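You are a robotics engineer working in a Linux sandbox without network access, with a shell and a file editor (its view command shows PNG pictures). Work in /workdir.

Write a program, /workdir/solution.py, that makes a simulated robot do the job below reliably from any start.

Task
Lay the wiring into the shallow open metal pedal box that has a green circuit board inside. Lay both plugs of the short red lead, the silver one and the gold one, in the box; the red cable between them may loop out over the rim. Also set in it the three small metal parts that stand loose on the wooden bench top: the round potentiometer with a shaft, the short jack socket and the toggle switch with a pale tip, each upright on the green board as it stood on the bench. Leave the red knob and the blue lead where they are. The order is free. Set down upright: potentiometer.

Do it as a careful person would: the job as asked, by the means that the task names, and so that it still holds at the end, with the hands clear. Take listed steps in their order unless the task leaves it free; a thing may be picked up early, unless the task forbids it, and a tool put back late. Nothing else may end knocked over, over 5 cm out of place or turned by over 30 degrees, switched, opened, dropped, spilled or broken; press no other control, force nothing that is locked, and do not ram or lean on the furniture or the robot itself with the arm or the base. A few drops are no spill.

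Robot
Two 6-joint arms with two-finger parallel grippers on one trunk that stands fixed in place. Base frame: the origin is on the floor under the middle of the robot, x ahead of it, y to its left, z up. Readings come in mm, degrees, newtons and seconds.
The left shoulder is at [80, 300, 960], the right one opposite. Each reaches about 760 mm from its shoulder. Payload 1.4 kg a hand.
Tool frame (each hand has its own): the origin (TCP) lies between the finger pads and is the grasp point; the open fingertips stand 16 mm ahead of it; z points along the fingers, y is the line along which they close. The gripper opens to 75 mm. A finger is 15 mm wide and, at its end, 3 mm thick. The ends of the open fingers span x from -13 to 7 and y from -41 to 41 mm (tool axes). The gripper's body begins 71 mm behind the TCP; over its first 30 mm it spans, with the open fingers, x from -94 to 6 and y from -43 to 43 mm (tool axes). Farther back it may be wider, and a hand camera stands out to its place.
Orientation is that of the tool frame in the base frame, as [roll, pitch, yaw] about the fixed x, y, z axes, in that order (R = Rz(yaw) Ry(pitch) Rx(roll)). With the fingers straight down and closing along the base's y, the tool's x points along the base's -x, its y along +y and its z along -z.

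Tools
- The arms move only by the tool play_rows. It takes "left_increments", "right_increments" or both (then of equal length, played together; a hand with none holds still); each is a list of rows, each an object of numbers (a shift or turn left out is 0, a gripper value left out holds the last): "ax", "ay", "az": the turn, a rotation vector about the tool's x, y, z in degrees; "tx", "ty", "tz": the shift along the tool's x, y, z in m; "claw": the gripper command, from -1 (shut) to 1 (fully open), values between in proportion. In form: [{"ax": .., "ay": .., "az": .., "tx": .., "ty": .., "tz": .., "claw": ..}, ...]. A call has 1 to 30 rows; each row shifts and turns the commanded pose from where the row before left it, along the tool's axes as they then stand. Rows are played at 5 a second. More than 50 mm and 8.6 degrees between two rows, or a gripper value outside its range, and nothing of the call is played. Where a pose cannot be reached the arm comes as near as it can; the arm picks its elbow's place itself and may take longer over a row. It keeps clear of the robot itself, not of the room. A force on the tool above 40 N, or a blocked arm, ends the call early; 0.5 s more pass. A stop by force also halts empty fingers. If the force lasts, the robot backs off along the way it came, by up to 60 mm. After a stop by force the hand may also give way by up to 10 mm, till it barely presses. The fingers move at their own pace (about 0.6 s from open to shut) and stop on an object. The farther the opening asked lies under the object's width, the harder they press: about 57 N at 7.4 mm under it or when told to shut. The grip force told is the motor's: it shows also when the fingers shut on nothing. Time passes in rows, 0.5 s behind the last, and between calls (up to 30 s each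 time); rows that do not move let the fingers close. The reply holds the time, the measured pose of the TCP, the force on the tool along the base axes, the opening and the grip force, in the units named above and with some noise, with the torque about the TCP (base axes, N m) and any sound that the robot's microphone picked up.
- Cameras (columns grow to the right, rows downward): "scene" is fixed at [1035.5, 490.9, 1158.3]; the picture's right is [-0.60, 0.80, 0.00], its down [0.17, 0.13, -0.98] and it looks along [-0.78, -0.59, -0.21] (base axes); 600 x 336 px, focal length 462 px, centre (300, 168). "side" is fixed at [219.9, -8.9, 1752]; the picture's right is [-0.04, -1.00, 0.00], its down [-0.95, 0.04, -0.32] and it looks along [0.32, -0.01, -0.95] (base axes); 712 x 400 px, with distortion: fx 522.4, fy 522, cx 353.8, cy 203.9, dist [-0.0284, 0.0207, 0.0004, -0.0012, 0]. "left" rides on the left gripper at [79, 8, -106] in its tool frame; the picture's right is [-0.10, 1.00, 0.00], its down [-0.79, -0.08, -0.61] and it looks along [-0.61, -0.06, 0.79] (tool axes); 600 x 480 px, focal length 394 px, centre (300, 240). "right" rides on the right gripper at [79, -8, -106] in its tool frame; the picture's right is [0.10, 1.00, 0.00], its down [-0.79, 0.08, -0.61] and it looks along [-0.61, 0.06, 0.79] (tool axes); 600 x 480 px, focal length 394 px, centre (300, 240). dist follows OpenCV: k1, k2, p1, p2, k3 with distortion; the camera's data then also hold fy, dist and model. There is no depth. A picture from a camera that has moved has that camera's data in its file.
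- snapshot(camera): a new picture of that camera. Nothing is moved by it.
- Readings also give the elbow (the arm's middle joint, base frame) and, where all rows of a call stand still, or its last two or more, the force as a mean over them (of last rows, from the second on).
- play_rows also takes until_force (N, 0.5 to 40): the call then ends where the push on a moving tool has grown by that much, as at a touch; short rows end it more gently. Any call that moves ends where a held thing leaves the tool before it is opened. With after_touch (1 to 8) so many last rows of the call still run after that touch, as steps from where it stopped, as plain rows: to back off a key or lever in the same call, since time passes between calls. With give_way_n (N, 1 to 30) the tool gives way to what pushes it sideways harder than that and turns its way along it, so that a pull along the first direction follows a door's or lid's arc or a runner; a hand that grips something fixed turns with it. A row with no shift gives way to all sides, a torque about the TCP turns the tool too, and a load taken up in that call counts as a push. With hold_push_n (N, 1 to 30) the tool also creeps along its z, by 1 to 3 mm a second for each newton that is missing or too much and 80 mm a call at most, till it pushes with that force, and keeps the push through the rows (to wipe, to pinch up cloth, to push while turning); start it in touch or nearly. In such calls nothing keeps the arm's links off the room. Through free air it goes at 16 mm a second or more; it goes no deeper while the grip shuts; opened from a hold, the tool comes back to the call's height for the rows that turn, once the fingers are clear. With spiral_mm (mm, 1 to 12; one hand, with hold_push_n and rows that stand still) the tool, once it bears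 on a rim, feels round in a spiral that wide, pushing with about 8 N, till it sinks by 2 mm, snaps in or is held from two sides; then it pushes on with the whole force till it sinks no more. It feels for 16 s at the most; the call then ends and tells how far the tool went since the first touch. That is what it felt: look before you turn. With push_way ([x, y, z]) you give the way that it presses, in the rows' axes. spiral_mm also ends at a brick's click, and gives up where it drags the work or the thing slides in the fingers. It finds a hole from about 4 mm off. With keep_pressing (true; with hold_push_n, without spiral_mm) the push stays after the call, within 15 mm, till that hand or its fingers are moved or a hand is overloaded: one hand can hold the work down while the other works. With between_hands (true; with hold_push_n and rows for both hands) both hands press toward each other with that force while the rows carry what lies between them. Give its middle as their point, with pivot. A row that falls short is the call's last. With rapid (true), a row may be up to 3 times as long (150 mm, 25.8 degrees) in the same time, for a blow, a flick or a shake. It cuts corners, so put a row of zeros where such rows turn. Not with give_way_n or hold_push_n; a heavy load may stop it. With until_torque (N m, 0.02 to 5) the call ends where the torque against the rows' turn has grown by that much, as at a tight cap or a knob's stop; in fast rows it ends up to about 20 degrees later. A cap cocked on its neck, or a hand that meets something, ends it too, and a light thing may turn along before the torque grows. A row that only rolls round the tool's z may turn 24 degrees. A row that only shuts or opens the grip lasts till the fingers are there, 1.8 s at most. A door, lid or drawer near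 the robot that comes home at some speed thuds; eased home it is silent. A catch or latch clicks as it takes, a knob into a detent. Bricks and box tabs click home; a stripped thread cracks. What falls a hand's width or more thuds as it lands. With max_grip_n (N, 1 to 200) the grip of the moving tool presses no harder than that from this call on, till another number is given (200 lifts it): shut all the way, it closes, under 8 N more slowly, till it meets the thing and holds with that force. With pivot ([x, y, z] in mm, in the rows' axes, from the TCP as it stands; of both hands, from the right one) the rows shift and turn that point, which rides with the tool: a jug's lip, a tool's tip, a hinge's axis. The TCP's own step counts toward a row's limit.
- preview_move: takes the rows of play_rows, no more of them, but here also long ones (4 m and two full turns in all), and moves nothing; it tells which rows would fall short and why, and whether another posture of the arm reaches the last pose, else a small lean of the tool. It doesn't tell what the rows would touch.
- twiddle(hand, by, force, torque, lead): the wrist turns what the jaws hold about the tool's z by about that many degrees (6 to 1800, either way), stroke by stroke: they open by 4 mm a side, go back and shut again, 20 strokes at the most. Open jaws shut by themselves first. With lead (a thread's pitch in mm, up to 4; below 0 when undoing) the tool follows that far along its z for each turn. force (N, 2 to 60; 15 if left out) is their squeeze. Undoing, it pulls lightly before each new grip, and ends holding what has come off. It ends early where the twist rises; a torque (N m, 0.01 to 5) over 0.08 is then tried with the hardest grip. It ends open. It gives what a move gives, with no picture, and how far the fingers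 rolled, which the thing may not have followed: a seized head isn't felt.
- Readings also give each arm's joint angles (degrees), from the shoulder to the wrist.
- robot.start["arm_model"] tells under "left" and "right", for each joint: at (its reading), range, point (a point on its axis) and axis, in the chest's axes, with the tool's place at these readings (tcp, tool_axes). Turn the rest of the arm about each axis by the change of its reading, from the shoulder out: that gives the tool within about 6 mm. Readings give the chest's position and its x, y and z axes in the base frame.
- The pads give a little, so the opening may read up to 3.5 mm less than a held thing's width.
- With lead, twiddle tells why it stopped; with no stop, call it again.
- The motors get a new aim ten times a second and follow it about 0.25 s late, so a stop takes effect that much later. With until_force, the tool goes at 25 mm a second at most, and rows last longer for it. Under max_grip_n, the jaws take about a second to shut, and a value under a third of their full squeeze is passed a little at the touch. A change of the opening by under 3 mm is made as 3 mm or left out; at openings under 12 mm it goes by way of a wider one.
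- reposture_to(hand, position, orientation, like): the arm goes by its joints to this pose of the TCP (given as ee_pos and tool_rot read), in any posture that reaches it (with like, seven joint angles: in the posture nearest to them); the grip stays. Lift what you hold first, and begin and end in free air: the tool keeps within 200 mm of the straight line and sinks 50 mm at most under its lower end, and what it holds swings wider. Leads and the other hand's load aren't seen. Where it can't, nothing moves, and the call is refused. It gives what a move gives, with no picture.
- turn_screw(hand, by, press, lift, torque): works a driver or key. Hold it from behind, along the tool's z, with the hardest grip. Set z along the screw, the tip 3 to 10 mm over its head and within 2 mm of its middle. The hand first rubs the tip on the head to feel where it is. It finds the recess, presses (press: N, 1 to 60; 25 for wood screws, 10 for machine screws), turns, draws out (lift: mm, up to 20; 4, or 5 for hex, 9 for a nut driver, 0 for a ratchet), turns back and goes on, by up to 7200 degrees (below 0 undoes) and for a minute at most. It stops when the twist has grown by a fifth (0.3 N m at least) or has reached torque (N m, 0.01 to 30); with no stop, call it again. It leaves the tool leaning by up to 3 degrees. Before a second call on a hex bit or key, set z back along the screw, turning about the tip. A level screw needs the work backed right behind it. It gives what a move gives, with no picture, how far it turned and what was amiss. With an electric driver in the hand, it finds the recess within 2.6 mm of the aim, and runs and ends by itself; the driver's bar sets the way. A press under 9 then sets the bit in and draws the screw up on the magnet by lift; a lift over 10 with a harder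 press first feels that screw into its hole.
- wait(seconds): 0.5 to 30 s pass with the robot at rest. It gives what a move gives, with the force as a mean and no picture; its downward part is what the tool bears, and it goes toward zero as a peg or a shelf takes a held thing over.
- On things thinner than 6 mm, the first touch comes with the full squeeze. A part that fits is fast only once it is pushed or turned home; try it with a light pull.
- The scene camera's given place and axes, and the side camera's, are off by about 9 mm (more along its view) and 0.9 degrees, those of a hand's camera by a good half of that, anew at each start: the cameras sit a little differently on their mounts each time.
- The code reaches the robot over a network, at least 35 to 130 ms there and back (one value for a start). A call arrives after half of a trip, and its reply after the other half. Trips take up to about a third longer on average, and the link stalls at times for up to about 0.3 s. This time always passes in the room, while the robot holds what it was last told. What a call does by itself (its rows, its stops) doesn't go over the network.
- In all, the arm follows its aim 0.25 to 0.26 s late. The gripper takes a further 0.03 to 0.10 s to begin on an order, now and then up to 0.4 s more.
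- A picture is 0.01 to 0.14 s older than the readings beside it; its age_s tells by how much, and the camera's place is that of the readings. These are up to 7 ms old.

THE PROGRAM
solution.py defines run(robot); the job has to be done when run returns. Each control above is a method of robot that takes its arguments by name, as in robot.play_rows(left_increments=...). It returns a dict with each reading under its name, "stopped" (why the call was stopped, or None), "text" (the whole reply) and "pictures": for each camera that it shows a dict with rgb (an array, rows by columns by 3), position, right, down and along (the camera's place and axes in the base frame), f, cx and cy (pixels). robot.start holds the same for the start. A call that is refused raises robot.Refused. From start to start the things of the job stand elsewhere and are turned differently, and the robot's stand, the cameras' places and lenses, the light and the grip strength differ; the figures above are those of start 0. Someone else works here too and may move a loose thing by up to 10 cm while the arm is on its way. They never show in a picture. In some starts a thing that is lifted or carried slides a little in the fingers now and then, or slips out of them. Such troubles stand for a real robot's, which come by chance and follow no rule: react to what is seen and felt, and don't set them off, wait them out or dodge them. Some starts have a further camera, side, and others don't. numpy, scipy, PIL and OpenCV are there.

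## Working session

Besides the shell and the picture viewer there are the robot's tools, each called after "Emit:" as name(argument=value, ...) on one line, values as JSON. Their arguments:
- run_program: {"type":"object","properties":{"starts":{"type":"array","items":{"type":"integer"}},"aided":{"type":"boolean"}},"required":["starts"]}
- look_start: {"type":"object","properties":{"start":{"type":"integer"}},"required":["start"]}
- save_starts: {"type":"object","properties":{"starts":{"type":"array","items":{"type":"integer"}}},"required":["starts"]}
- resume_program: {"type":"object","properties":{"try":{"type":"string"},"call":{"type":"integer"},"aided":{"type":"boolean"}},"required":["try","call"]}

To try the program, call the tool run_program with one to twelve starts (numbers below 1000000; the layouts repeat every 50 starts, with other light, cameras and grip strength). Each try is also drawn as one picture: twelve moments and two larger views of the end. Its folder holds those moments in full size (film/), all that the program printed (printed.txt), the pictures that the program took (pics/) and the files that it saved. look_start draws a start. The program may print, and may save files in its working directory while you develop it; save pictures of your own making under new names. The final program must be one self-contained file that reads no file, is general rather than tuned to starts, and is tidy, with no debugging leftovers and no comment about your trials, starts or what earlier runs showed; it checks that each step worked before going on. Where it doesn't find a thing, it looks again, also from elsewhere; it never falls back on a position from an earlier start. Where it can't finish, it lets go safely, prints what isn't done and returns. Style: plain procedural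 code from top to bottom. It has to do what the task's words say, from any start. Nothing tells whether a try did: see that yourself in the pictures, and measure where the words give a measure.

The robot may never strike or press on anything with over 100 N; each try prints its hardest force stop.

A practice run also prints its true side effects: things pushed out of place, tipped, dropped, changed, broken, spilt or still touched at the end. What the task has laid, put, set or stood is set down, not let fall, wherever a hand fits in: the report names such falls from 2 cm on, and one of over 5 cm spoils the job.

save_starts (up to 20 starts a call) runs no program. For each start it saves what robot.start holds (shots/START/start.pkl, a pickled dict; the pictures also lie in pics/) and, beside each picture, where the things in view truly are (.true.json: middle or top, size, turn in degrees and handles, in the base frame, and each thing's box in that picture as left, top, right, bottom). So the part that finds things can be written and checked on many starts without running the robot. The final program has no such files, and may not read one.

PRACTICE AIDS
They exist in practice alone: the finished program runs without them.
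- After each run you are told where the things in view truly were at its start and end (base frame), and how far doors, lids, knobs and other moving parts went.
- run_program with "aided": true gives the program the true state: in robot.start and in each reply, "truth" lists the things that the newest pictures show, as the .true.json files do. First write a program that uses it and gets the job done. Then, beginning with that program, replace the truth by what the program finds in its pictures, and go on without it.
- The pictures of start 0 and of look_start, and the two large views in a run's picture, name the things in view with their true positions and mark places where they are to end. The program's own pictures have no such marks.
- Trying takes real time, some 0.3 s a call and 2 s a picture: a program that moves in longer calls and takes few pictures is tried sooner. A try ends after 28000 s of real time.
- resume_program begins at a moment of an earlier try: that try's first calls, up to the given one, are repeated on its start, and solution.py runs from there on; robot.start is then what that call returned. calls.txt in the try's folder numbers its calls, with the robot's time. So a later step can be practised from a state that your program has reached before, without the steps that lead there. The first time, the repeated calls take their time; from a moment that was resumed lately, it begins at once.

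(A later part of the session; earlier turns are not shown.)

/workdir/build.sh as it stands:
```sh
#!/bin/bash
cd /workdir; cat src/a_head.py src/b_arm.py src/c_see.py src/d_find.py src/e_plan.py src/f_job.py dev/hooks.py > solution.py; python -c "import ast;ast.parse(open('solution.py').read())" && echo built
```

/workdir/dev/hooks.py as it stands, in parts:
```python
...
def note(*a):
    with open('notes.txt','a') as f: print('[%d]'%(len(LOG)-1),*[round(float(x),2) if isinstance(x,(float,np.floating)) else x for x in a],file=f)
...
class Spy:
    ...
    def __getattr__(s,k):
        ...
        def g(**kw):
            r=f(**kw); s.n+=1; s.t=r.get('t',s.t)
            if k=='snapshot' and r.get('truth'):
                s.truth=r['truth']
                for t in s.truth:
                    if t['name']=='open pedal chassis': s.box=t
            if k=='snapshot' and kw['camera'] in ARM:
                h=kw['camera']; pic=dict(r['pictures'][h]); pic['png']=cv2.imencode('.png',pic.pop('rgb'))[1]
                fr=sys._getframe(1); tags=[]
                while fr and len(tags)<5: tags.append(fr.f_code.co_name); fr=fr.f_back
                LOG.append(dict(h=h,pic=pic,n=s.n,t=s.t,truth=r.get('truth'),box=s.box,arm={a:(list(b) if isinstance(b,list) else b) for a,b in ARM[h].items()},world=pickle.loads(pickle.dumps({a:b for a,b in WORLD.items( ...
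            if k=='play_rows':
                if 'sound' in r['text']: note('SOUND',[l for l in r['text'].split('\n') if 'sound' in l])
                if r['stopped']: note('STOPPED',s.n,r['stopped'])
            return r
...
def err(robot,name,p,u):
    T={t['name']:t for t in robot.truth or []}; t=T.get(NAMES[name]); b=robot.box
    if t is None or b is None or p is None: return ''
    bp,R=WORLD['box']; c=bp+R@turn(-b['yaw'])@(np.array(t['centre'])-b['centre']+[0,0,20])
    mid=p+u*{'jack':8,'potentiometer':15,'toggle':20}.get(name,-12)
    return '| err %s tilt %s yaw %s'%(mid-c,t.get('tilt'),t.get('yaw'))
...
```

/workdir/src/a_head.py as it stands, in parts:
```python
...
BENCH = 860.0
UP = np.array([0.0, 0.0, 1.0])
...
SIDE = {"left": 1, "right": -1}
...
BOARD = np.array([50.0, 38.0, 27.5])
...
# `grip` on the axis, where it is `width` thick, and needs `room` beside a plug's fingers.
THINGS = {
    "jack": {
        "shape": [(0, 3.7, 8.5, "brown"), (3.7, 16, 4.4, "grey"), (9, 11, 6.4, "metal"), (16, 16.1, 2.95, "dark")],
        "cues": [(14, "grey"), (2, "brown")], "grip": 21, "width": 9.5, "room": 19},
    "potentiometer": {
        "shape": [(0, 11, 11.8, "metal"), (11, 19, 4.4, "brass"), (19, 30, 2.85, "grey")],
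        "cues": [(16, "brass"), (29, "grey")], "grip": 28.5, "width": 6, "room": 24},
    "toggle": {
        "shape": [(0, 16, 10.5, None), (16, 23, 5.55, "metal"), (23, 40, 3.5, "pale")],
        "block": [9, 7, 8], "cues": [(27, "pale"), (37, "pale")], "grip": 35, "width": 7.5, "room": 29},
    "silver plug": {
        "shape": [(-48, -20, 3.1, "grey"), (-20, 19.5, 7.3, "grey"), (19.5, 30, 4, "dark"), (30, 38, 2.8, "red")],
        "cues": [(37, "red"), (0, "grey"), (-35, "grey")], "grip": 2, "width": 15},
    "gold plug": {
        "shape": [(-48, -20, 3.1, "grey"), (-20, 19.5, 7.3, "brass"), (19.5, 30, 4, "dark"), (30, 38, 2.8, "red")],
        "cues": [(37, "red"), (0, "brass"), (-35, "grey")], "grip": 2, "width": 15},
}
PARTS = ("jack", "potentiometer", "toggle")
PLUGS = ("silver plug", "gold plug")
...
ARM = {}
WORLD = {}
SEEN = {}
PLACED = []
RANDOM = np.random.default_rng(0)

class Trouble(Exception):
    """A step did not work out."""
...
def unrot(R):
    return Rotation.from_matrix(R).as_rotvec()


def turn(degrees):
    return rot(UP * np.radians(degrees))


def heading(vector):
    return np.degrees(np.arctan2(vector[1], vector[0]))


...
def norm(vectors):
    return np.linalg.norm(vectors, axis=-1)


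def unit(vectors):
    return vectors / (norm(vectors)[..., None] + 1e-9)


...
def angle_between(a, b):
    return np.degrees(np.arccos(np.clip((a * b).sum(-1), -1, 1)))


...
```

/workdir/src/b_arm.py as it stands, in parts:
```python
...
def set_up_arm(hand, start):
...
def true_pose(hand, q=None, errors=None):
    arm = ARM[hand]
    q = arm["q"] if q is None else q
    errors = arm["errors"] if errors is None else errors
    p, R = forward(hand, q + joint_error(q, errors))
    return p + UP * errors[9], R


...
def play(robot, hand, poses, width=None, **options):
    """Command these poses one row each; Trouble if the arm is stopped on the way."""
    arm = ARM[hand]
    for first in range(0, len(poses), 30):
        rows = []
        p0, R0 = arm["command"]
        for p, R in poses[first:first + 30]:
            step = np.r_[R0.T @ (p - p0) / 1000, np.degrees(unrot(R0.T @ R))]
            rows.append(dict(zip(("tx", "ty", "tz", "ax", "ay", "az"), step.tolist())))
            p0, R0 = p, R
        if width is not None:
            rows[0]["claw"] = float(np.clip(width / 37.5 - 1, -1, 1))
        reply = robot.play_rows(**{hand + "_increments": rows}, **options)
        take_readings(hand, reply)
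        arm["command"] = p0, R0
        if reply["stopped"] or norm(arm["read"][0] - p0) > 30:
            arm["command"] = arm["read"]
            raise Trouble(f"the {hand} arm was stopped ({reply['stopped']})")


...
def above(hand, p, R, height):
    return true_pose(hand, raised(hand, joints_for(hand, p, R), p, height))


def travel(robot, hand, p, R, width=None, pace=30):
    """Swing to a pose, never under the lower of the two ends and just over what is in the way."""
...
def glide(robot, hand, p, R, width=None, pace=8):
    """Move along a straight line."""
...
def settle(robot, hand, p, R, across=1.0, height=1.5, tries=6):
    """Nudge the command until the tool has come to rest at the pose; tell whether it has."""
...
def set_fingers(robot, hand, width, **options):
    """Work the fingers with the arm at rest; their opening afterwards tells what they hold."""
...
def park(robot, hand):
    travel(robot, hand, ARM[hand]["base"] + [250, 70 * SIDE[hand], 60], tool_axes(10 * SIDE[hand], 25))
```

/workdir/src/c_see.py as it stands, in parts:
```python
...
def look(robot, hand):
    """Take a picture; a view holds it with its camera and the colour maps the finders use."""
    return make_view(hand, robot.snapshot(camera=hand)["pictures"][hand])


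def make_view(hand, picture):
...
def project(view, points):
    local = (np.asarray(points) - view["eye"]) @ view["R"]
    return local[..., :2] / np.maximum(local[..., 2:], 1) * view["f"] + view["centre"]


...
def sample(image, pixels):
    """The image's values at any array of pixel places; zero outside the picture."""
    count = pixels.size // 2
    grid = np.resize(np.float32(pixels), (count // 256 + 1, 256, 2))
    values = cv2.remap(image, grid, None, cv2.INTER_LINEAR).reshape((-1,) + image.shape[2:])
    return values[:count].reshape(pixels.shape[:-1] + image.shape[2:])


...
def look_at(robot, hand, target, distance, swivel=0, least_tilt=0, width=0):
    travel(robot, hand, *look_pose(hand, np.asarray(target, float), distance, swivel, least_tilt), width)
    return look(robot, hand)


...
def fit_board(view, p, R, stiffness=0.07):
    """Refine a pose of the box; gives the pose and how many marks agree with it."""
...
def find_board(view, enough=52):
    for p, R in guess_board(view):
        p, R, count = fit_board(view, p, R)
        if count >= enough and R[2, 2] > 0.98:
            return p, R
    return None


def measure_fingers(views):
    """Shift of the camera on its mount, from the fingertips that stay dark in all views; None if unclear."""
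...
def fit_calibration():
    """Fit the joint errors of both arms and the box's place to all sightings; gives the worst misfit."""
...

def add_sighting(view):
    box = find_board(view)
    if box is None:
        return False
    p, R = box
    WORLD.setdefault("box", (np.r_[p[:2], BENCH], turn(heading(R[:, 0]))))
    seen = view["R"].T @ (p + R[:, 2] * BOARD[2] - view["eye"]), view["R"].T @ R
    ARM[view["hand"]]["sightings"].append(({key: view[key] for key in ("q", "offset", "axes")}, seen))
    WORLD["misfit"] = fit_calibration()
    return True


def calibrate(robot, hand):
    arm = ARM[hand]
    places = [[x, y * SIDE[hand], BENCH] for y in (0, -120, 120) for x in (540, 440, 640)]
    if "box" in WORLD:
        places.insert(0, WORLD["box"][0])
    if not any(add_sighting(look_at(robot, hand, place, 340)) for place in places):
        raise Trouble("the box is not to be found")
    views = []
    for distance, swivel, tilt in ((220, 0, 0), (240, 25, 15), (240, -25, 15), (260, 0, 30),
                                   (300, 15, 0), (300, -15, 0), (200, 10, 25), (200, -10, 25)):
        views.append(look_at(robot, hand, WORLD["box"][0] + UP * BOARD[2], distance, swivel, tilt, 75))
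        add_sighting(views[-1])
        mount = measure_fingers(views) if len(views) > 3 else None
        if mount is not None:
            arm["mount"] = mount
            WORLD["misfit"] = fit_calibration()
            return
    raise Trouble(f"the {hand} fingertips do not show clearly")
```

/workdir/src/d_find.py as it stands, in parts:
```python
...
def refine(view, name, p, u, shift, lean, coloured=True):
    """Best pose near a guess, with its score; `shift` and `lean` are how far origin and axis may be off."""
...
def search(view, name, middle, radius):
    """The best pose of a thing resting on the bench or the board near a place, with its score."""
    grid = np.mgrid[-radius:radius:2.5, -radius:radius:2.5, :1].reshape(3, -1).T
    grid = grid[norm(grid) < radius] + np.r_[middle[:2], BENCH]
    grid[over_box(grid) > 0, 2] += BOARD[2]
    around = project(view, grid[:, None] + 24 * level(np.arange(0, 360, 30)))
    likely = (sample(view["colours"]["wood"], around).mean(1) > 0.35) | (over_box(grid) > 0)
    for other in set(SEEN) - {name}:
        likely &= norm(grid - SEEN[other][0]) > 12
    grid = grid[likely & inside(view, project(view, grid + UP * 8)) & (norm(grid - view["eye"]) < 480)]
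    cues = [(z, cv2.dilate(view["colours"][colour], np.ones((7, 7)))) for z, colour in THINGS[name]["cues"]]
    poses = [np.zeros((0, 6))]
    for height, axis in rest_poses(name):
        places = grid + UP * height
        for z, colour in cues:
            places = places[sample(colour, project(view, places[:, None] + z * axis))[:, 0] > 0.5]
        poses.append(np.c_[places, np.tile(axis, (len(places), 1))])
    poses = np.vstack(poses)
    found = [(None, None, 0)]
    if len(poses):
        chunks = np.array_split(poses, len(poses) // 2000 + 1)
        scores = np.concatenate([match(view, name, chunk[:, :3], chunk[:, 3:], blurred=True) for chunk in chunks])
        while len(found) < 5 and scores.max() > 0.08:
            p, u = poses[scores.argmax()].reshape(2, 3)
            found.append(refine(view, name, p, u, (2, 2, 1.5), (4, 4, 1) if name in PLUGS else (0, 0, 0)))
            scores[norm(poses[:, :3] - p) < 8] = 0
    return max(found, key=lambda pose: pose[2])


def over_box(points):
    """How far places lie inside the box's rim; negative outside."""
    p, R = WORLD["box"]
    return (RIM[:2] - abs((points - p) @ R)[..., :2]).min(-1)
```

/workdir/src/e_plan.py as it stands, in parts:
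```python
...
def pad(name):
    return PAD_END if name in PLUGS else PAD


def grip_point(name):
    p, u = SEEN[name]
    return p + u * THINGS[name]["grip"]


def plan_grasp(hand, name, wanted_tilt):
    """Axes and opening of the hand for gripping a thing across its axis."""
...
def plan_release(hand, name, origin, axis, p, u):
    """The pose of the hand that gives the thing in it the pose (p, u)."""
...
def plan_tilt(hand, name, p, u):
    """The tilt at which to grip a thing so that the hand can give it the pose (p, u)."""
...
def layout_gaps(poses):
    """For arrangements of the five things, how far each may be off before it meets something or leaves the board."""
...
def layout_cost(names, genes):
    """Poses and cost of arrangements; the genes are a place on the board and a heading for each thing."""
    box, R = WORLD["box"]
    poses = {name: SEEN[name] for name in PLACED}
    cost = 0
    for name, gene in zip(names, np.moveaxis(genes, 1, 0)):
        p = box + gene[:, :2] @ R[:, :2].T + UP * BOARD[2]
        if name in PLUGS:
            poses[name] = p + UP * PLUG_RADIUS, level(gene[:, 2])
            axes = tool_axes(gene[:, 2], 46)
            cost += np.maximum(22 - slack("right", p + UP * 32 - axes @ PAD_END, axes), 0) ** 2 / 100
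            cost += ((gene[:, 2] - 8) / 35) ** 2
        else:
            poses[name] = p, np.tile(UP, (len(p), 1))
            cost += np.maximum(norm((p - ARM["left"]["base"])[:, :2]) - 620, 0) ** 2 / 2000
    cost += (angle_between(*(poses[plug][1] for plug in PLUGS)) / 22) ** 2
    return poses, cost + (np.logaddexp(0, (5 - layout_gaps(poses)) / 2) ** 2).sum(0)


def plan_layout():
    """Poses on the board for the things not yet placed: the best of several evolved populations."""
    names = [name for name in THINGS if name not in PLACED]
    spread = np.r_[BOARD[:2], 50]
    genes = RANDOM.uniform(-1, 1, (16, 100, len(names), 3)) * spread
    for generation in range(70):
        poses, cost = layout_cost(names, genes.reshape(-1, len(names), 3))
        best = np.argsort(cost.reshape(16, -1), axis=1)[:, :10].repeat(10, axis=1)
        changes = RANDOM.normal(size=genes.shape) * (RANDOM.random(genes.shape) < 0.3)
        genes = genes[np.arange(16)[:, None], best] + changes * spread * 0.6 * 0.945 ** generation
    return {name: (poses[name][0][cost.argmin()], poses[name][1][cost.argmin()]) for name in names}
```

```bash
cd /workdir && python - <<'E'
import re
def sub(path, old, new):
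    s=open(path).read(); assert s.count(old)==1,(path,old,s.count(old)); open(path,'w').write(s.replace(old,new))
a='src/a_head.py'
s=open(a).read()
i=s.index('THINGS = {'); j=s.index('PARTS = (')
s=s[:i]+'''THINGS = {
    "jack": {
        "shape": [(0, 3.7, 8.65, "brown"), (3.7, 16, 4.55, "grey"), (9, 11, 6.4, "metal"), (16, 16.1, 2.8, "dark")],
        "cues": [(14, "grey"), (2, "brown")], "grip": 21, "width": 9.5, "room": 19},
    "potentiometer": {
        "shape": [(0, 10.6, 11.8, "metal"), (10.6, 19, 4.4, "brass"), (19, 30, 2.7, "grey")],
        "cues": [(16, "brass"), (29, "grey")], "grip": 28.5, "width": 6, "room": 24},
    "toggle": {
        "shape": [(0, 15.6, 10.5, None), (15.6, 23, 5.55, "metal"), (23, 39.6, 3.5, "pale")],
        "block": [9, 7, 7.8], "cues": [(27, "pale"), (37, "pale")], "grip": 35, "width": 7.5, "room": 29},
    "silver plug": {
        "shape": [(-47.2, -20.4, 3.1, "grey"), (-20.4, 19.1, 7.15, "grey"), (19.1, 30, 3.85, "dark"), (30, 41, 3.25, "red")],
        "cues": [(37, "red"), (0, "grey"), (-35, "grey")], "grip": 2, "width": 15},
    "gold plug": {
        "shape": [(-47.2, -20.4, 3.1, "grey"), (-20.4, 19.1, 7.15, "brass"), (19.1, 30, 3.85, "dark"), (30, 41, 3.25, "red")],
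        "cues": [(37, "red"), (0, "brass"), (-35, "grey")], "grip": 2, "width": 15},
}
'''+s[j:]
s=s.replace('SEEN = {}\n','SEEN = {}\nGOAL = {}\n')
open(a,'w').write(s)

sub('src/b_arm.py','''        reply = robot.play_rows(**{hand + "_increments": rows}, **options)
''','''        try:
            reply = robot.play_rows(**{hand + "_increments": rows}, **options)
        except robot.Refused as refusal:
            raise Trouble(f"a move of the {hand} arm was refused ({refusal})")
''')

c='src/c_see.py'
s=open(c).read()
i=s.index('def add_sighting')
s=s[:i]+'''def add_sighting(view):
    """Use a view of the box for the calibration, beginning afresh if it contradicts the others."""
    box = find_board(view)
    if box is None:
        return False
    p, R = box
    seen = view["R"].T @ (p + R[:, 2] * BOARD[2] - view["eye"]), view["R"].T @ R
    arm, errors = ARM[view["hand"]], {hand: ARM[hand]["errors"] for hand in ARM}
    arm["sightings"].append((view, seen))
    if "box" not in WORLD or fit_calibration() > 9:
        for hand in ARM:
            ARM[hand].update(errors=errors[hand], sightings=[])
        arm["sightings"].append((view, seen))
        WORLD["box"] = np.r_[p[:2], BENCH], turn(heading(R[:, 0]))
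        fit_calibration()
    return True


def calibrate(robot, hand):
    arm = ARM[hand]
    places = [[x, y * SIDE[hand], BENCH] for y in (0, -120, 120) for x in (540, 440, 640)]
    if "box" in WORLD:
        places.insert(0, WORLD["box"][0])
    if not any(add_sighting(look_at(robot, hand, place, 340)) for place in places):
        raise Trouble("the box is not to be found")
    views, mount = [], None
    for distance, swivel, tilt in ((220, 0, 0), (240, 25, 15), (240, -25, 15), (260, 0, 30), (300, 15, 0), (300, -15, 0),
                                   (200, 10, 25), (200, -10, 25), (200, 40, 0), (200, -40, 0)):
        views.append(look_at(robot, hand, WORLD["box"][0] + UP * BOARD[2], distance, swivel, tilt, 75))
        add_sighting(views[-1])
        if len(views) > 3 and mount is None:
            mount = measure_fingers(views)
        if len(arm["sightings"]) > 3 and mount is not None:
            break
    if len(arm["sightings"]) < 2:
        raise Trouble(f"the {hand} arm cannot be calibrated")
    if mount is not None:
        arm["mount"] = mount
    fit_calibration()
    note('calibrated', hand, len(views), len(arm["sightings"]), mount, arm["errors"], fit_calibration())
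'''
open(c,'w').write(s)

d='src/d_find.py'
sub(d,'(2, 2, 1.5), (4, 4, 1)','(2, 2, 1.5 if over_box(p) < 0 else 0.8), (4, 4, 1)')

e='src/e_plan.py'
sub(e,'poses = {name: SEEN[name] for name in PLACED}','poses = dict(SEEN)')
sub(e,'''def plan_layout():
    """Poses on the board for the things not yet placed: the best of several evolved populations."""
    names = [name for name in THINGS if name not in PLACED]
''','''def plan_layout(movable=None):
    """Poses on the board for the things outside the box and for `movable`, with the least gap they leave.

    It is the best arrangement of several populations that are evolved side by side.
    """
    names = [name for name in THINGS if name == movable or name not in SEEN or over_box(SEEN[name][0]) < 0]
    if not names:
        return {}, np.inf
''')
sub(e,'''    return {name: (poses[name][0][cost.argmin()], poses[name][1][cost.argmin()]) for name in names}
''','''    layout = {name: (poses[name][0][cost.argmin()], poses[name][1][cost.argmin()]) for name in names}
    return layout, layout_gaps(SEEN | layout).min()
''')
E
cat > src/f_job.py <<'E'


# ---------------------------------------------------------------- looking for things

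def locate(robot, hand, name, place):
    """Look closely around a place, from other sides if need be; tell whether the thing is there."""
    hints = []
    for swivel in (0, 25, -25):
        view = look_at(robot, hand, np.r_[place[:2], BENCH + 10], 200, swivel)
        p, u, score = search(view, name, place, 160)
        note('locate', name, swivel, p, u, round(score, 2), err(robot, name, p, u))
        if score > 0.5 or score > 0.33 and any(norm(p - hint) < 8 for hint in hints):
            SEEN[name] = p, u
            return True
        if score > 0.25:
            place = p
            hints.append(p)
    return False


def find(robot, hand, name, also=()):
    """Find a thing where it was last seen, else by looking over the bench, noting others on the way."""
    if name in SEEN and locate(robot, hand, name, SEEN[name][0]):
        return
    missing = [other for other in also if other not in SEEN and other != name] + [name]
    places = [[x, y * SIDE[hand], BENCH] for y in (200, 20, 340, -140) for x in (420, 630)]
    for place in [WORLD["box"][0] + [0, 170 * SIDE[hand], 0]] + places:
        view = look_at(robot, hand, place, 300)
        for other, (p, _, score) in [(other, search(view, other, place, 220)) for other in missing]:
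            note('survey', place, other, p, round(score, 2), err(robot, other, p, _))
            if score > 0.25 and locate(robot, hand, other, p):
                missing.remove(other)
        if not missing:
            return
    if name in missing:
        raise Trouble(f"the {name} is not to be found")


def track(robot, hand, name):
    """Measure a thing again from close by; tell whether it shows where it was."""
    p, u, score = refine(look(robot, hand), name, *SEEN[name], (3, 3, 2), (4, 4, 1) if name in PLUGS else (0, 0, 0))
    note('track', name, p - SEEN[name][0], round(score, 2), err(robot, name, p, u))
    if score > 0.38:
        SEEN[name] = p, u
    return score > 0.38


def green_fits(view):
    """Whether the green in a view lies where the board is taken to be."""
    p, R = WORLD["box"]
    grid = np.mgrid[-64:65:2, -52:53:2, :1].reshape(3, -1).T + UP * BOARD[2]
    green, inset = sample(view["green"], project(view, p + grid @ R.T)), (BOARD - abs(grid))[:, :2].min(1)
    return green[inset > 0].mean() > 0.1 and green[inset < -4].sum() < 0.075 * green[inset > 0].sum()


def follow_box(view):
    """Take over the box's place from a view, moving its contents and goals along; tell whether it shows."""
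    p0, R0 = WORLD["box"]
    p, R, count = fit_board(view, p0, R0)
    note('box', count, green_fits(view), p + R[:, 2] * BOARD[2] - p0 - UP * BOARD[2], np.degrees(unrot(R @ R0.T)))
    if count < 30:
        if green_fits(view):
            return True
        box = find_board(view, 36)
        if box is None:
            return False
        p, R = box
    p, R = np.r_[(p + R[:, 2] * BOARD[2])[:2], BENCH], turn(heading(R[:, 0]))
    for poses in (SEEN, GOAL):
        for name, (place, axis) in poses.items():
            if over_box(place) > 0:
                poses[name] = p + R @ R0.T @ (place - p0), R @ R0.T @ axis
    WORLD["box"] = p, R
    return True


def is_in_place(name):
    p, u = SEEN[name]
    if name in PLUGS:
        return over_box(p + np.outer([-44, 18], u)).min() > 0
    return over_box(p) > 9 and u[2] > 0.95


def inspect_box(robot, hand):
    """Check that the box and all that was put in it are still there; what is not has to be done again."""
    unseen, box_seen = list(PLACED), False
    for swivel, distance in ((0, 200), (25, 200), (-25, 200), (0, 300)):
        view = look_at(robot, hand, WORLD["box"][0] + UP * BOARD[2], distance, swivel)
        box_seen |= follow_box(view)
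        for name in list(unseen):
            p, u, score = search(view, name, SEEN[name][0], 20)
            note('inspect', name, swivel, None if p is None else p - SEEN[name][0], round(score, 2), err(robot, name, p, u))
            if score > 0.38:
                SEEN[name] = p, u
                unseen.remove(name)
        if box_seen and not unseen:
            break
    PLACED[:] = [name for name in PLACED if name not in unseen and is_in_place(name)]


# ---------------------------------------------------------------- handling

def approach(robot, hand, name, tilt):
    """Bring the open fingers over a thing that keeps its place; gives their axes."""
    for attempt in range(5):
        R, width = plan_grasp(hand, name, tilt)
        before = grip_point(name)
        hover = above(hand, before - R @ pad(name), R, 38)
        travel(robot, hand, *hover, width, pace=20)
        note('grasp', name, 'tilt', round(tilt), round(angle_between(R[:, 2], -UP)), 'az', round(heading(R[:, 2])), 'w', width)
        if track(robot, hand, name):
            if norm(grip_point(name) - before) < 5:
                return R
        else:
            find(robot, hand, name)
            if norm(grip_point(name) - before) < 7:
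                travel(robot, hand, *hover, width, pace=20)
                return R
    raise Trouble(f"the {name} does not keep still")


def pick_up(robot, hand, name, tilt):
    R = approach(robot, hand, name, tilt)
    for attempt in range(3):
        before = grip_point(name)
        glide(robot, hand, before - R @ pad(name), R, pace=5)
        settle(robot, hand, before - R @ pad(name), R, 1.5, 1.2)
        note('at grasp', true_pose(hand)[0] - before + R @ pad(name))
        if not track(robot, hand, name) or norm(grip_point(name) - before) < 2.5:
            break
    p, R = true_pose(hand)
    if norm(p + R @ pad(name) - grip_point(name)) > 8:
        raise Trouble(f"the fingers do not get down to the {name}")
    axis = unit((SEEN[name][1] @ R) * [1, 0, 1])
    origin = ((grip_point(name) - p) @ R) * [1, 0, 1] - axis * THINGS[name]["grip"]
    ARM[hand]["load"] = name, origin, axis
    set_fingers(robot, hand, 0, max_grip_n=40 if name in PLUGS else 30)
    note('closed', ARM[hand]["width"], origin)
    check_grip(hand)
    glide(robot, hand, *above(hand, p, R, 14), pace=5)
    check_grip(hand)


def is_holding(hand):
    return ARM[hand]["load"] is not None and ARM[hand]["width"] > 2


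def check_grip(hand):
    if not is_holding(hand):
        raise Trouble(f"the {ARM[hand]['load'][0]} is not in the fingers")


def measure_load(robot, view):
    """See how the thing sits in the fingers."""
    hand = view["hand"]
    name, origin, axis = ARM[hand]["load"]
    p, R = true_pose(hand, view["q"])
    for scale in (1, 3):
        seen, u, score = refine(view, name, p + R @ origin, R @ axis, np.full(3, 2.5 * scale), np.full(3, 4 * scale), False)
        note('load', name, scale, seen - p - R @ origin, u, round(angle_between(u, R @ axis)), round(score, 2), ARM[hand]["width"], err(robot, name, seen, u))
        if score > 0.4:
            ARM[hand]["load"] = name, (seen - p) @ R, u @ R
            return


def touch_down(robot, hand, p):
    """Lower the hand onto a position, or until what it holds bears on something."""
    arm = ARM[hand]
    for step in range(25):
        miss, (now, R) = p - true_pose(hand)[0], arm["command"]
        if miss[2] > -1.5:
            return
        before = arm["read"][0][2]
        move = np.clip(miss * [0.5, 0.5, 0.8], [-2, -2, -4], 2)
        play(robot, hand, [(now + move / 2, R), (now + move, R)])
        if before - arm["read"][0][2] < 0.7 and arm["read"][0][2] - arm["command"][0][2] > 10:
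            play(robot, hand, [(arm["read"][0] - UP * 4, R)])
            return


def set_down(robot, hand):
    """Carry the load to its goal and let go of it there."""
    name = ARM[hand]["load"][0]
    target, R = plan_release(hand, *ARM[hand]["load"], *GOAL[name])
    for attempt in range(3):
        travel(robot, hand, *above(hand, target, R, 18), pace=12)
        check_grip(hand)
        view, before = look(robot, hand), target
        measure_load(robot, view)
        if over_box(GOAL[name][0]) > 0 and not follow_box(view):
            travel(robot, hand, *above(hand, target, R, 40), pace=12)
            if not follow_box(look(robot, hand)):
                raise Trouble("the box is no longer where it was")
        target, R = plan_release(hand, *ARM[hand]["load"], *GOAL[name])
        if norm(target - before) < 7:
            break
    note('release', name, 'tilt', round(angle_between(R[:, 2], -UP)), 'az', round(heading(R[:, 2])), 'miss', round(angle_between(R @ ARM[hand]["load"][2], GOAL[name][1])))
    glide(robot, hand, target + UP * 10, R, pace=5)
    settle(robot, hand, target + UP * 10, R, 1.2, 5)
    glide(robot, hand, target + UP * 3, R, pace=3)
    touch_down(robot, hand, target)
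    check_grip(hand)
    note('touched', true_pose(hand)[0] - target)
    measure_load(robot, look(robot, hand))  # dev
    note('   truth', err(robot, name, *GOAL[name]))
    if true_pose(hand)[0][2] > target[2] + 6:
        glide(robot, hand, *above(hand, target, R, 25), pace=5)
        raise Trouble(f"something is in the way of the {name}")
    let_go(robot, hand)
    SEEN[name] = GOAL[name]


def let_go(robot, hand):
    arm = ARM[hand]
    set_fingers(robot, hand, max(arm["width"] + 12, 16))
    arm["load"] = None
    glide(robot, hand, *above(hand, *true_pose(hand), 30), pace=5)


def recover(robot, hand):
    """After trouble, put back what is still held, note where a lost thing fell, and lift the hand clear."""
    arm = ARM[hand]
    if is_holding(hand):
        name = arm["load"][0]
        GOAL[name] = SEEN[name]
        if tried(set_down, robot, hand):
            return
    if arm["load"]:
        name, origin, axis = arm["load"]
        p, R = true_pose(hand)
        SEEN[name] = np.r_[(p + R @ origin)[:2], SEEN[name][0][2]], SEEN[name][1]
        if is_holding(hand):
            tried(touch_down, robot, hand, p - UP * 100)
        let_go(robot, hand)
    else:
        glide(robot, hand, *above(hand, *true_pose(hand), 30), pace=6)


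# ---------------------------------------------------------------- the job

def tried(step, *arguments):
    """Run a step; tell whether it worked, and print why if it did not."""
    try:
        step(*arguments)
        return True
    except Trouble as trouble:
        print("Trouble:", trouble)
        note('TROUBLE', trouble)
        return False


def start_up(robot):
    for hand in SIDE:
        set_up_arm(hand, robot.start)
        make_view(hand, robot.start["pictures"][hand])
    for hand in SIDE:
        p, R = true_pose(hand)
        glide(robot, hand, p + [-30, 0, 90], R, pace=25)
        park(robot, hand)
    calibrate(robot, "right")
    park(robot, "right")
    calibrate(robot, "left")


def put_in(robot, hand, name):
    """Put a thing in the box, unless it is found there in a place that leaves room for the rest."""
    find(robot, hand, name, PARTS[::-1] if name in PARTS else PLUGS[::-1])
    if not is_in_place(name) or plan_layout()[1] < 0:
        layout, gap = plan_layout(name)
        GOAL[name] = layout[name]
        note('layout', round(gap, 1), layout[name][0], round(heading(layout[name][1])))
        pick_up(robot, hand, name, plan_tilt(hand, name, *GOAL[name]))
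        set_down(robot, hand)
    PLACED.append(name)


def run(robot):
    tries = dict.fromkeys(THINGS, 5 if tried(start_up, robot) else 0)
    hand = "left"
    while waiting := [name for name in THINGS if name not in PLACED and tries[name]]:
        name = waiting[0]
        tries[name] -= 1
        if hand != ("left" if name in PARTS else "right"):
            tried(park, robot, hand)
            hand = "left" if name in PARTS else "right"
        note('=====', name, robot.t, robot.n)
        if not tried(put_in, robot, hand, name):
            tried(recover, robot, hand)
        tried(inspect_box, robot, hand)
    tried(park, robot, hand)
    for name in THINGS:
        print(f"The {name} is in the box." if name in PLACED else f"Not done: the {name} is not in the box.")
E
sed -i 's/arm={a:(list(b) if isinstance(b,list) else b) for a,b in ARM\[h\].items()}/arm={a:([] if a=="sightings" else b) for a,b in ARM[h].items()}/' dev/hooks.py
./build.sh && python -m pyflakes solution.py 2>/dev/null | head
```

```text
built
```

Emit:
run_program(starts=[3,5,8,9,10,11,12,13,14,15,16,17], aided=true)

```text
start 3: the program ran to its end; ended at 250 s after 153 calls; force stops 0; side effects: none; picture: runs/016_start3/film.png
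truly, at the start (base frame, mm): red lead silver plug middle [463.0, -185.0, 867.0], turned -90.0 degrees; open pedal chassis middle [502.0, -30.0, 880.0], turned 23.0 degrees; red lead gold plug middle [463.0, -245.0, 867.0], turned 90.0 degrees; potentiometer middle [509.0, 116.0, 875.0], turned -64.0 degrees; spare jack middle [519.0, 240.0, 868.0], turned -134.0 degrees; spare toggle middle [567.0, 221.0, 880.0], turned 153.0 degrees; blue lead silver plug middle [463.0, -325.0, 867.0], turned -90.0 degrees; spare knob middle [470.0, 230.0, 867.0], turned 90.0 degrees; blue lead gold plug middle [463.0, -385.0, 867.0], turned 90.0 degrees; blue lead middle [575.0, -349.0, 864.0]; red lead middle [575.0, -209.0, 864.0]; rechargeable battery middle [500.0, -505.0, 889.0], turned -90.0 degrees; rechargeable battery middle [500.0, -535.0, 889.0], turned -90.0 degrees; battery holder middle [500.0, -550.0, 871.0], turned -90.0 degrees; rechargeable battery middle [500.0, -565.0, 889.0], turned -90.0 degrees; guitar lead silver plug middle [681.0, -157.0, 867.0], turned 151.0 degrees
truly, at the end (base frame, mm): red lead silver plug middle [496.0, -36.0, 896.0], turned 141.0 degrees; open pedal chassis middle [503.0, -31.0, 880.0], turned 23.0 degrees; red lead gold plug middle [506.0, -65.0, 896.0], turned 129.0 degrees; potentiometer middle [518.0, 0.0, 903.0], turned -75.0 degrees; spare jack middle [489.0, -12.0, 896.0], turned -163.0 degrees; spare toggle middle [461.0, -23.0, 908.0], turned 120.0 degrees; blue lead gold plug middle [463.0, -385.0, 867.0], turned 90.0 degrees; blue lead silver plug middle [463.0, -325.0, 867.0], turned -90.0 degrees; spare knob middle [470.0, 230.0, 867.0], turned 90.0 degrees; rechargeable battery middle [500.0, -505.0, 889.0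], turned -90.0 degrees; rechargeable battery middle [500.0, -535.0, 889.0], turned -90.0 degrees; battery holder middle [500.0, -550.0, 871.0], turned -90.0 degrees; rechargeable battery middle [500.0, -565.0, 889.0], turned -90.0 degrees; blue lead middle [575.0, -349.0, 864.0]; rechargeable battery middle [500.0, -595.0, 889.0], turned -90.0 degrees; battery tester middle [680.0, -500.0, 901.0], turned -90.0 degrees
truly, parts that move: tuner power switch turns from -12 (shut) to 12 (open) degrees: -12 at the start, -12 to -12 on the way, -12 at the end
The jack is in the box.
The potentiometer is in the box.
The toggle is in the box.
The silver plug is in the box.
The gold plug is in the box.

start 5: the program ran to its end; ended at 244 s after 150 calls; force stops 0; side effects: none; picture: runs/016_start5/film.png
truly, at the start (base frame, mm): red lead silver plug middle [513.0, -185.0, 867.0], turned -90.0 degrees; open pedal chassis middle [628.0, -53.0, 880.0], turned 88.0 degrees; red lead gold plug middle [513.0, -245.0, 867.0], turned 90.0 degrees; potentiometer middle [538.0, 127.0, 875.0], turned -26.0 degrees; spare jack middle [631.0, 74.0, 868.0], turned 29.0 degrees; spare toggle middle [483.0, 114.0, 880.0], turned 146.0 degrees; blue lead silver plug middle [513.0, -325.0, 867.0], turned -90.0 degrees; spare knob middle [520.0, 230.0, 867.0], turned 90.0 degrees; blue lead gold plug middle [513.0, -385.0, 867.0], turned 90.0 degrees; blue lead middle [625.0, -349.0, 864.0]; red lead middle [625.0, -209.0, 864.0]; rechargeable battery middle [550.0, -505.0, 889.0], turned -90.0 degrees; rechargeable battery middle [550.0, -535.0, 889.0], turned -90.0 degrees; battery holder middle [550.0, -550.0, 871.0], turned -90.0 degrees; rechargeable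 battery middle [550.0, -565.0, 889.0], turned -90.0 degrees; rechargeable battery middle [550.0, -595.0, 889.0], turned -90.0 degrees
truly, at the end (base frame, mm): red lead silver plug middle [622.0, -62.0, 896.0], turned 102.0 degrees; open pedal chassis middle [628.0, -53.0, 880.0], turned 88.0 degrees; red lead gold plug middle [619.0, -98.0, 896.0], turned 83.0 degrees; potentiometer middle [604.0, -36.0, 903.0], turned -58.0 degrees; spare jack middle [602.0, -13.0, 896.0], turned 28.0 degrees; spare toggle middle [626.0, -15.0, 908.0], turned 127.0 degrees; blue lead gold plug middle [513.0, -385.0, 867.0], turned 90.0 degrees; blue lead silver plug middle [513.0, -325.0, 867.0], turned -90.0 degrees; spare knob middle [520.0, 230.0, 867.0], turned 90.0 degrees; rechargeable battery middle [550.0, -505.0, 889.0], turned -90.0 degrees; rechargeable battery middle [550.0, -535.0, 889.0], turned -90.0 degrees; battery holder middle [550.0, -550.0, 871.0], turned -90.0 degrees; rechargeable battery middle [550.0, -565.0, 889.0], turned -90.0 degrees; rechargeable battery middle [550.0, -595.0, 889.0], turned -90.0 degrees; blue lead middle [625.0, -349.0, 864.0]; guitar pickup middle [540.0, -720.0, 869.0], turned -100.0 degrees
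truly, parts that move: tuner power switch turns from -12 (shut) to 12 (open) degrees: -12 at the start, -12 to -12 on the way, -12 at the end; battery tester contact arm turns from 0 (shut) to 110 (open) degrees: -0 at the start, -0 to -0 on the way, -0 at the end
The jack is in the box.
The potentiometer is in the box.
The toggle is in the box.
The silver plug is in the box.
The gold plug is in the box.

start 8: the simulator could not run this start; take another

start 9: the simulator could not run this start; take another

start 10: the simulator could not run this start; take another

start 11: the simulator could not run this start; take another

start 12: the program ran to its end; ended at 236 s after 150 calls; force stops 0; side effects: none; picture: runs/016_start12/film.png
truly, at the start (base frame, mm): red lead silver plug middle [463.0, -185.0, 867.0], turned -90.0 degrees; open pedal chassis middle [509.0, -57.0, 880.0], turned 7.0 degrees; red lead gold plug middle [463.0, -245.0, 867.0], turned 90.0 degrees; potentiometer middle [412.0, 78.0, 875.0], turned -71.0 degrees; spare jack middle [413.0, 178.0, 868.0], turned -128.0 degrees; spare toggle middle [525.0, 112.0, 880.0], turned 174.0 degrees; blue lead silver plug middle [463.0, -325.0, 867.0], turned -90.0 degrees; spare knob middle [470.0, 230.0, 867.0], turned 90.0 degrees; blue lead gold plug middle [463.0, -385.0, 867.0], turned 90.0 degrees; blue lead middle [575.0, -349.0, 864.0]; red lead middle [575.0, -209.0, 864.0]; rechargeable battery middle [500.0, -505.0, 889.0], turned -90.0 degrees; rechargeable battery middle [500.0, -535.0, 889.0], turned -90.0 degrees; battery holder middle [500.0, -550.0, 871.0], turned -90.0 degrees; rechargeable battery middle [500.0, -565.0, 889.0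], turned -90.0 degrees; guitar lead silver plug middle [681.0, -157.0, 867.0], turned 151.0 degrees
truly, at the end (base frame, mm): red lead silver plug middle [504.0, -63.0, 896.0], turned 116.0 degrees; open pedal chassis middle [509.0, -59.0, 880.0], turned 7.0 degrees; red lead gold plug middle [504.0, -91.0, 896.0], turned 95.0 degrees; potentiometer middle [530.0, -34.0, 903.0], turned -74.0 degrees; spare jack middle [500.0, -34.0, 896.0], turned -146.0 degrees; spare toggle middle [471.0, -38.0, 908.0], turned 157.0 degrees; blue lead gold plug middle [463.0, -385.0, 867.0], turned 90.0 degrees; blue lead silver plug middle [463.0, -325.0, 867.0], turned -90.0 degrees; rechargeable battery middle [500.0, -505.0, 889.0], turned -90.0 degrees; spare knob middle [470.0, 230.0, 867.0], turned 90.0 degrees; rechargeable battery middle [500.0, -535.0, 889.0], turned -90.0 degrees; blue lead middle [575.0, -349.0, 864.0]; battery holder middle [500.0, -550.0, 871.0], turned -90.0 degrees; rechargeable battery middle [500.0, -565.0, 889.0], turned -90.0 degrees; rechargeable battery middle [500.0, -595.0, 889.0], turned -90.0 degrees; battery tester middle [680.0, -500.0, 901.0], turned -90.0 degrees
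truly, parts that move: tuner power switch turns from -12 (shut) to 12 (open) degrees: -12 at the start, -12 to -12 on the way, -12 at the end
The jack is in the box.
The potentiometer is in the box.
The toggle is in the box.
The silver plug is in the box.
The gold plug is in the box.

start 13: the program ran to its end; ended at 326 s after 211 calls; force stops 0; side effects: none; picture: runs/016_start13/film.png
truly, at the start (base frame, mm): red lead silver plug middle [463.0, -185.0, 867.0], turned -90.0 degrees; open pedal chassis middle [496.0, -51.0, 880.0], turned -169.0 degrees; red lead gold plug middle [463.0, -245.0, 867.0], turned 90.0 degrees; potentiometer middle [497.0, 139.0, 875.0], turned -153.0 degrees; spare jack middle [440.0, 185.0, 868.0], turned -21.0 degrees; spare toggle middle [632.0, 134.0, 880.0], turned 43.0 degrees; blue lead silver plug middle [463.0, -325.0, 867.0], turned -90.0 degrees; spare knob middle [470.0, 230.0, 867.0], turned 90.0 degrees; blue lead gold plug middle [463.0, -385.0, 867.0], turned 90.0 degrees; blue lead middle [575.0, -349.0, 864.0]; red lead middle [575.0, -209.0, 864.0]; rechargeable battery middle [500.0, -505.0, 889.0], turned -90.0 degrees; rechargeable battery middle [500.0, -535.0, 889.0], turned -90.0 degrees; battery holder middle [500.0, -550.0, 871.0], turned -90.0 degrees; rechargeable battery middle [500.0, -565.0, 889.0], turned -90.0 degrees; guitar lead silver plug middle [681.0, -157.0, 867.0], turned 151.0 degrees
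truly, at the end (base frame, mm): red lead silver plug middle [511.0, -42.0, 896.0], turned 106.0 degrees; open pedal chassis middle [496.0, -51.0, 880.0], turned -169.0 degrees; red lead gold plug middle [517.0, -72.0, 897.0], turned 80.0 degrees; potentiometer middle [498.0, -24.0, 903.0], turned 178.0 degrees; spare jack middle [475.0, -42.0, 896.0], turned -33.0 degrees; spare toggle middle [462.0, -63.0, 908.0], turned 64.0 degrees; blue lead gold plug middle [463.0, -385.0, 867.0], turned 90.0 degrees; blue lead silver plug middle [463.0, -325.0, 867.0], turned -90.0 degrees; spare knob middle [470.0, 230.0, 867.0], turned 90.0 degrees; rechargeable battery middle [500.0, -505.0, 889.0], turned -90.0 degrees; rechargeable battery middle [500.0, -535.0, 889.0], turned -90.0 degrees; battery holder middle [500.0, -550.0, 871.0], turned -90.0 degrees; rechargeable battery middle [500.0, -565.0, 889.0], turned -90.0 degrees; blue lead middle [575.0, -349.0, 864.0]; rechargeable battery middle [500.0, -595.0, 889.0], turned -90.0 degrees; battery tester middle [680.0, -500.0, 901.0], turned -90.0 degrees
truly, parts that move: tuner power switch turns from -12 (shut) to 12 (open) degrees: -12 at the start, -12 to -12 on the way, -12 at the end; guitar volume knob turns from 0 (shut) to 300 (open) degrees: 300 at the start, 300 to 300 on the way, 300 at the end; guitar tone knob turns from 0 (shut) to 300 (open) degrees: 300 at the start, 300 to 300 on the way, 300 at the end
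Trouble: the left arm was stopped (stopped in row 3 (left hand): the held thing left the tool; the commanded pose is now the measured one)
Trouble: the left arm was stopped (stopped in row 2 (left hand): the held thing left the tool; the commanded pose is now the measured one)
The jack is in the box.
The potentiometer is in the box.
The toggle is in the box.
The silver plug is in the box.
The gold plug is in the box.

start 14: the program ran to its end; ended at 264 s after 157 calls; force stops 0; side effects: none; picture: runs/016_start14/film.png
truly, at the start (base frame, mm): red lead silver plug middle [463.0, -185.0, 867.0], turned -90.0 degrees; open pedal chassis middle [457.0, 3.0, 880.0], turned -31.0 degrees; red lead gold plug middle [463.0, -245.0, 867.0], turned 90.0 degrees; potentiometer middle [584.0, 55.0, 875.0], turned -91.0 degrees; spare jack middle [581.0, 251.0, 868.0], turned 67.0 degrees; spare toggle middle [485.0, 110.0, 880.0], turned 60.0 degrees; blue lead silver plug middle [463.0, -325.0, 867.0], turned -90.0 degrees; spare knob middle [470.0, 230.0, 867.0], turned 90.0 degrees; blue lead gold plug middle [463.0, -385.0, 867.0], turned 90.0 degrees; blue lead middle [575.0, -349.0, 864.0]; red lead middle [575.0, -209.0, 864.0]; rechargeable battery middle [500.0, -505.0, 889.0], turned -90.0 degrees; rechargeable battery middle [500.0, -535.0, 889.0], turned -90.0 degrees; battery holder middle [500.0, -550.0, 871.0], turned -90.0 degrees; rechargeable battery middle [500.0, -565.0, 889.0], turned -90.0 degrees; rechargeable battery middle [500.0, -595.0, 889.0], turned -90.0 degrees
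truly, at the end (base frame, mm): red lead silver plug middle [464.0, -1.0, 896.0], turned 139.0 degrees; open pedal chassis middle [457.0, 3.0, 880.0], turned -31.0 degrees; red lead gold plug middle [482.0, -17.0, 895.0], turned 123.0 degrees; potentiometer middle [427.0, 19.0, 903.0], turned -116.0 degrees; spare jack middle [462.0, 29.0, 896.0], turned 55.0 degrees; spare toggle middle [436.0, 44.0, 908.0], turned 50.0 degrees; blue lead gold plug middle [463.0, -385.0, 867.0], turned 90.0 degrees; blue lead silver plug middle [463.0, -325.0, 867.0], turned -90.0 degrees; spare knob middle [470.0, 230.0, 867.0], turned 90.0 degrees; rechargeable battery middle [500.0, -505.0, 889.0], turned -90.0 degrees; rechargeable battery middle [500.0, -535.0, 889.0], turned -90.0 degrees; battery holder middle [500.0, -550.0, 871.0], turned -90.0 degrees; blue lead middle [575.0, -349.0, 864.0]; rechargeable battery middle [500.0, -565.0, 889.0], turned -90.0 degrees; rechargeable battery middle [500.0, -595.0, 889.0], turned -90.0 degrees; red lead middle [550.0, 67.0, 885.0]
truly, parts that move: tuner power switch turns from -12 (shut) to 12 (open) degrees: -12 at the start, -12 to -12 on the way, -12 at the end
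The jack is in the box.
The potentiometer is in the box.
The toggle is in the box.
The silver plug is in the box.
The gold plug is in the box.

start 15: the simulator could not run this start; take another

start 16: the simulator could not run this start; take another

start 17: the program ran to its end; ended at 259 s after 163 calls; force stops 0; side effects: none; picture: runs/016_start17/film.png
truly, at the start (base frame, mm): red lead silver plug middle [463.0, -185.0, 867.0], turned -90.0 degrees; open pedal chassis middle [528.0, -32.0, 880.0], turned 100.0 degrees; red lead gold plug middle [463.0, -245.0, 867.0], turned 90.0 degrees; potentiometer middle [518.0, 208.0, 875.0], turned 169.0 degrees; spare jack middle [550.0, 294.0, 868.0], turned 123.0 degrees; spare toggle middle [634.0, 132.0, 880.0], turned 90.0 degrees; blue lead silver plug middle [463.0, -325.0, 867.0], turned -90.0 degrees; spare knob middle [470.0, 230.0, 867.0], turned 90.0 degrees; blue lead gold plug middle [463.0, -385.0, 867.0], turned 90.0 degrees; blue lead middle [575.0, -349.0, 864.0]; red lead middle [575.0, -209.0, 864.0]; rechargeable battery middle [500.0, -505.0, 889.0], turned -90.0 degrees; rechargeable battery middle [500.0, -535.0, 889.0], turned -90.0 degrees; battery holder middle [500.0, -550.0, 871.0], turned -90.0 degrees; rechargeable battery middle [500.0, -565.0, 889.0], turned -90.0 degrees; guitar lead silver plug middle [681.0, -157.0, 867.0], turned 151.0 degrees
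truly, at the end (base frame, mm): red lead silver plug middle [525.0, -49.0, 896.0], turned 111.0 degrees; open pedal chassis middle [530.0, -36.0, 880.0], turned 101.0 degrees; red lead gold plug middle [533.0, -80.0, 895.0], turned 97.0 degrees; potentiometer middle [500.0, -18.0, 903.0], turned 146.0 degrees; spare jack middle [553.0, -19.0, 896.0], turned 72.0 degrees; spare toggle middle [521.0, 1.0, 908.0], turned 79.0 degrees; blue lead gold plug middle [463.0, -385.0, 867.0], turned 90.0 degrees; blue lead silver plug middle [463.0, -325.0, 867.0], turned -90.0 degrees; spare knob middle [470.0, 230.0, 867.0], turned 90.0 degrees; rechargeable battery middle [500.0, -505.0, 889.0], turned -90.0 degrees; rechargeable battery middle [500.0, -535.0, 889.0], turned -90.0 degrees; battery holder middle [500.0, -550.0, 871.0], turned -90.0 degrees; rechargeable battery middle [500.0, -565.0, 889.0], turned -90.0 degrees; blue lead middle [575.0, -349.0, 864.0]; rechargeable battery middle [500.0, -595.0, 889.0], turned -90.0 degrees; battery tester middle [680.0, -500.0, 901.0], turned -90.0 degrees
truly, parts that move: tuner power switch turns from -12 (shut) to 12 (open) degrees: -12 at the start, -12 to -12 on the way, -12 at the end; guitar volume knob turns from 0 (shut) to 300 (open) degrees: 300 at the start, 300 to 300 on the way, 300 at the end; guitar tone knob turns from 0 (shut) to 300 (open) degrees: 300 at the start, 300 to 300 on the way, 300 at the end
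The jack is in the box.
The potentiometer is in the box.
The toggle is in the box.
The silver plug is in the box.
The gold plug is in the box.
```

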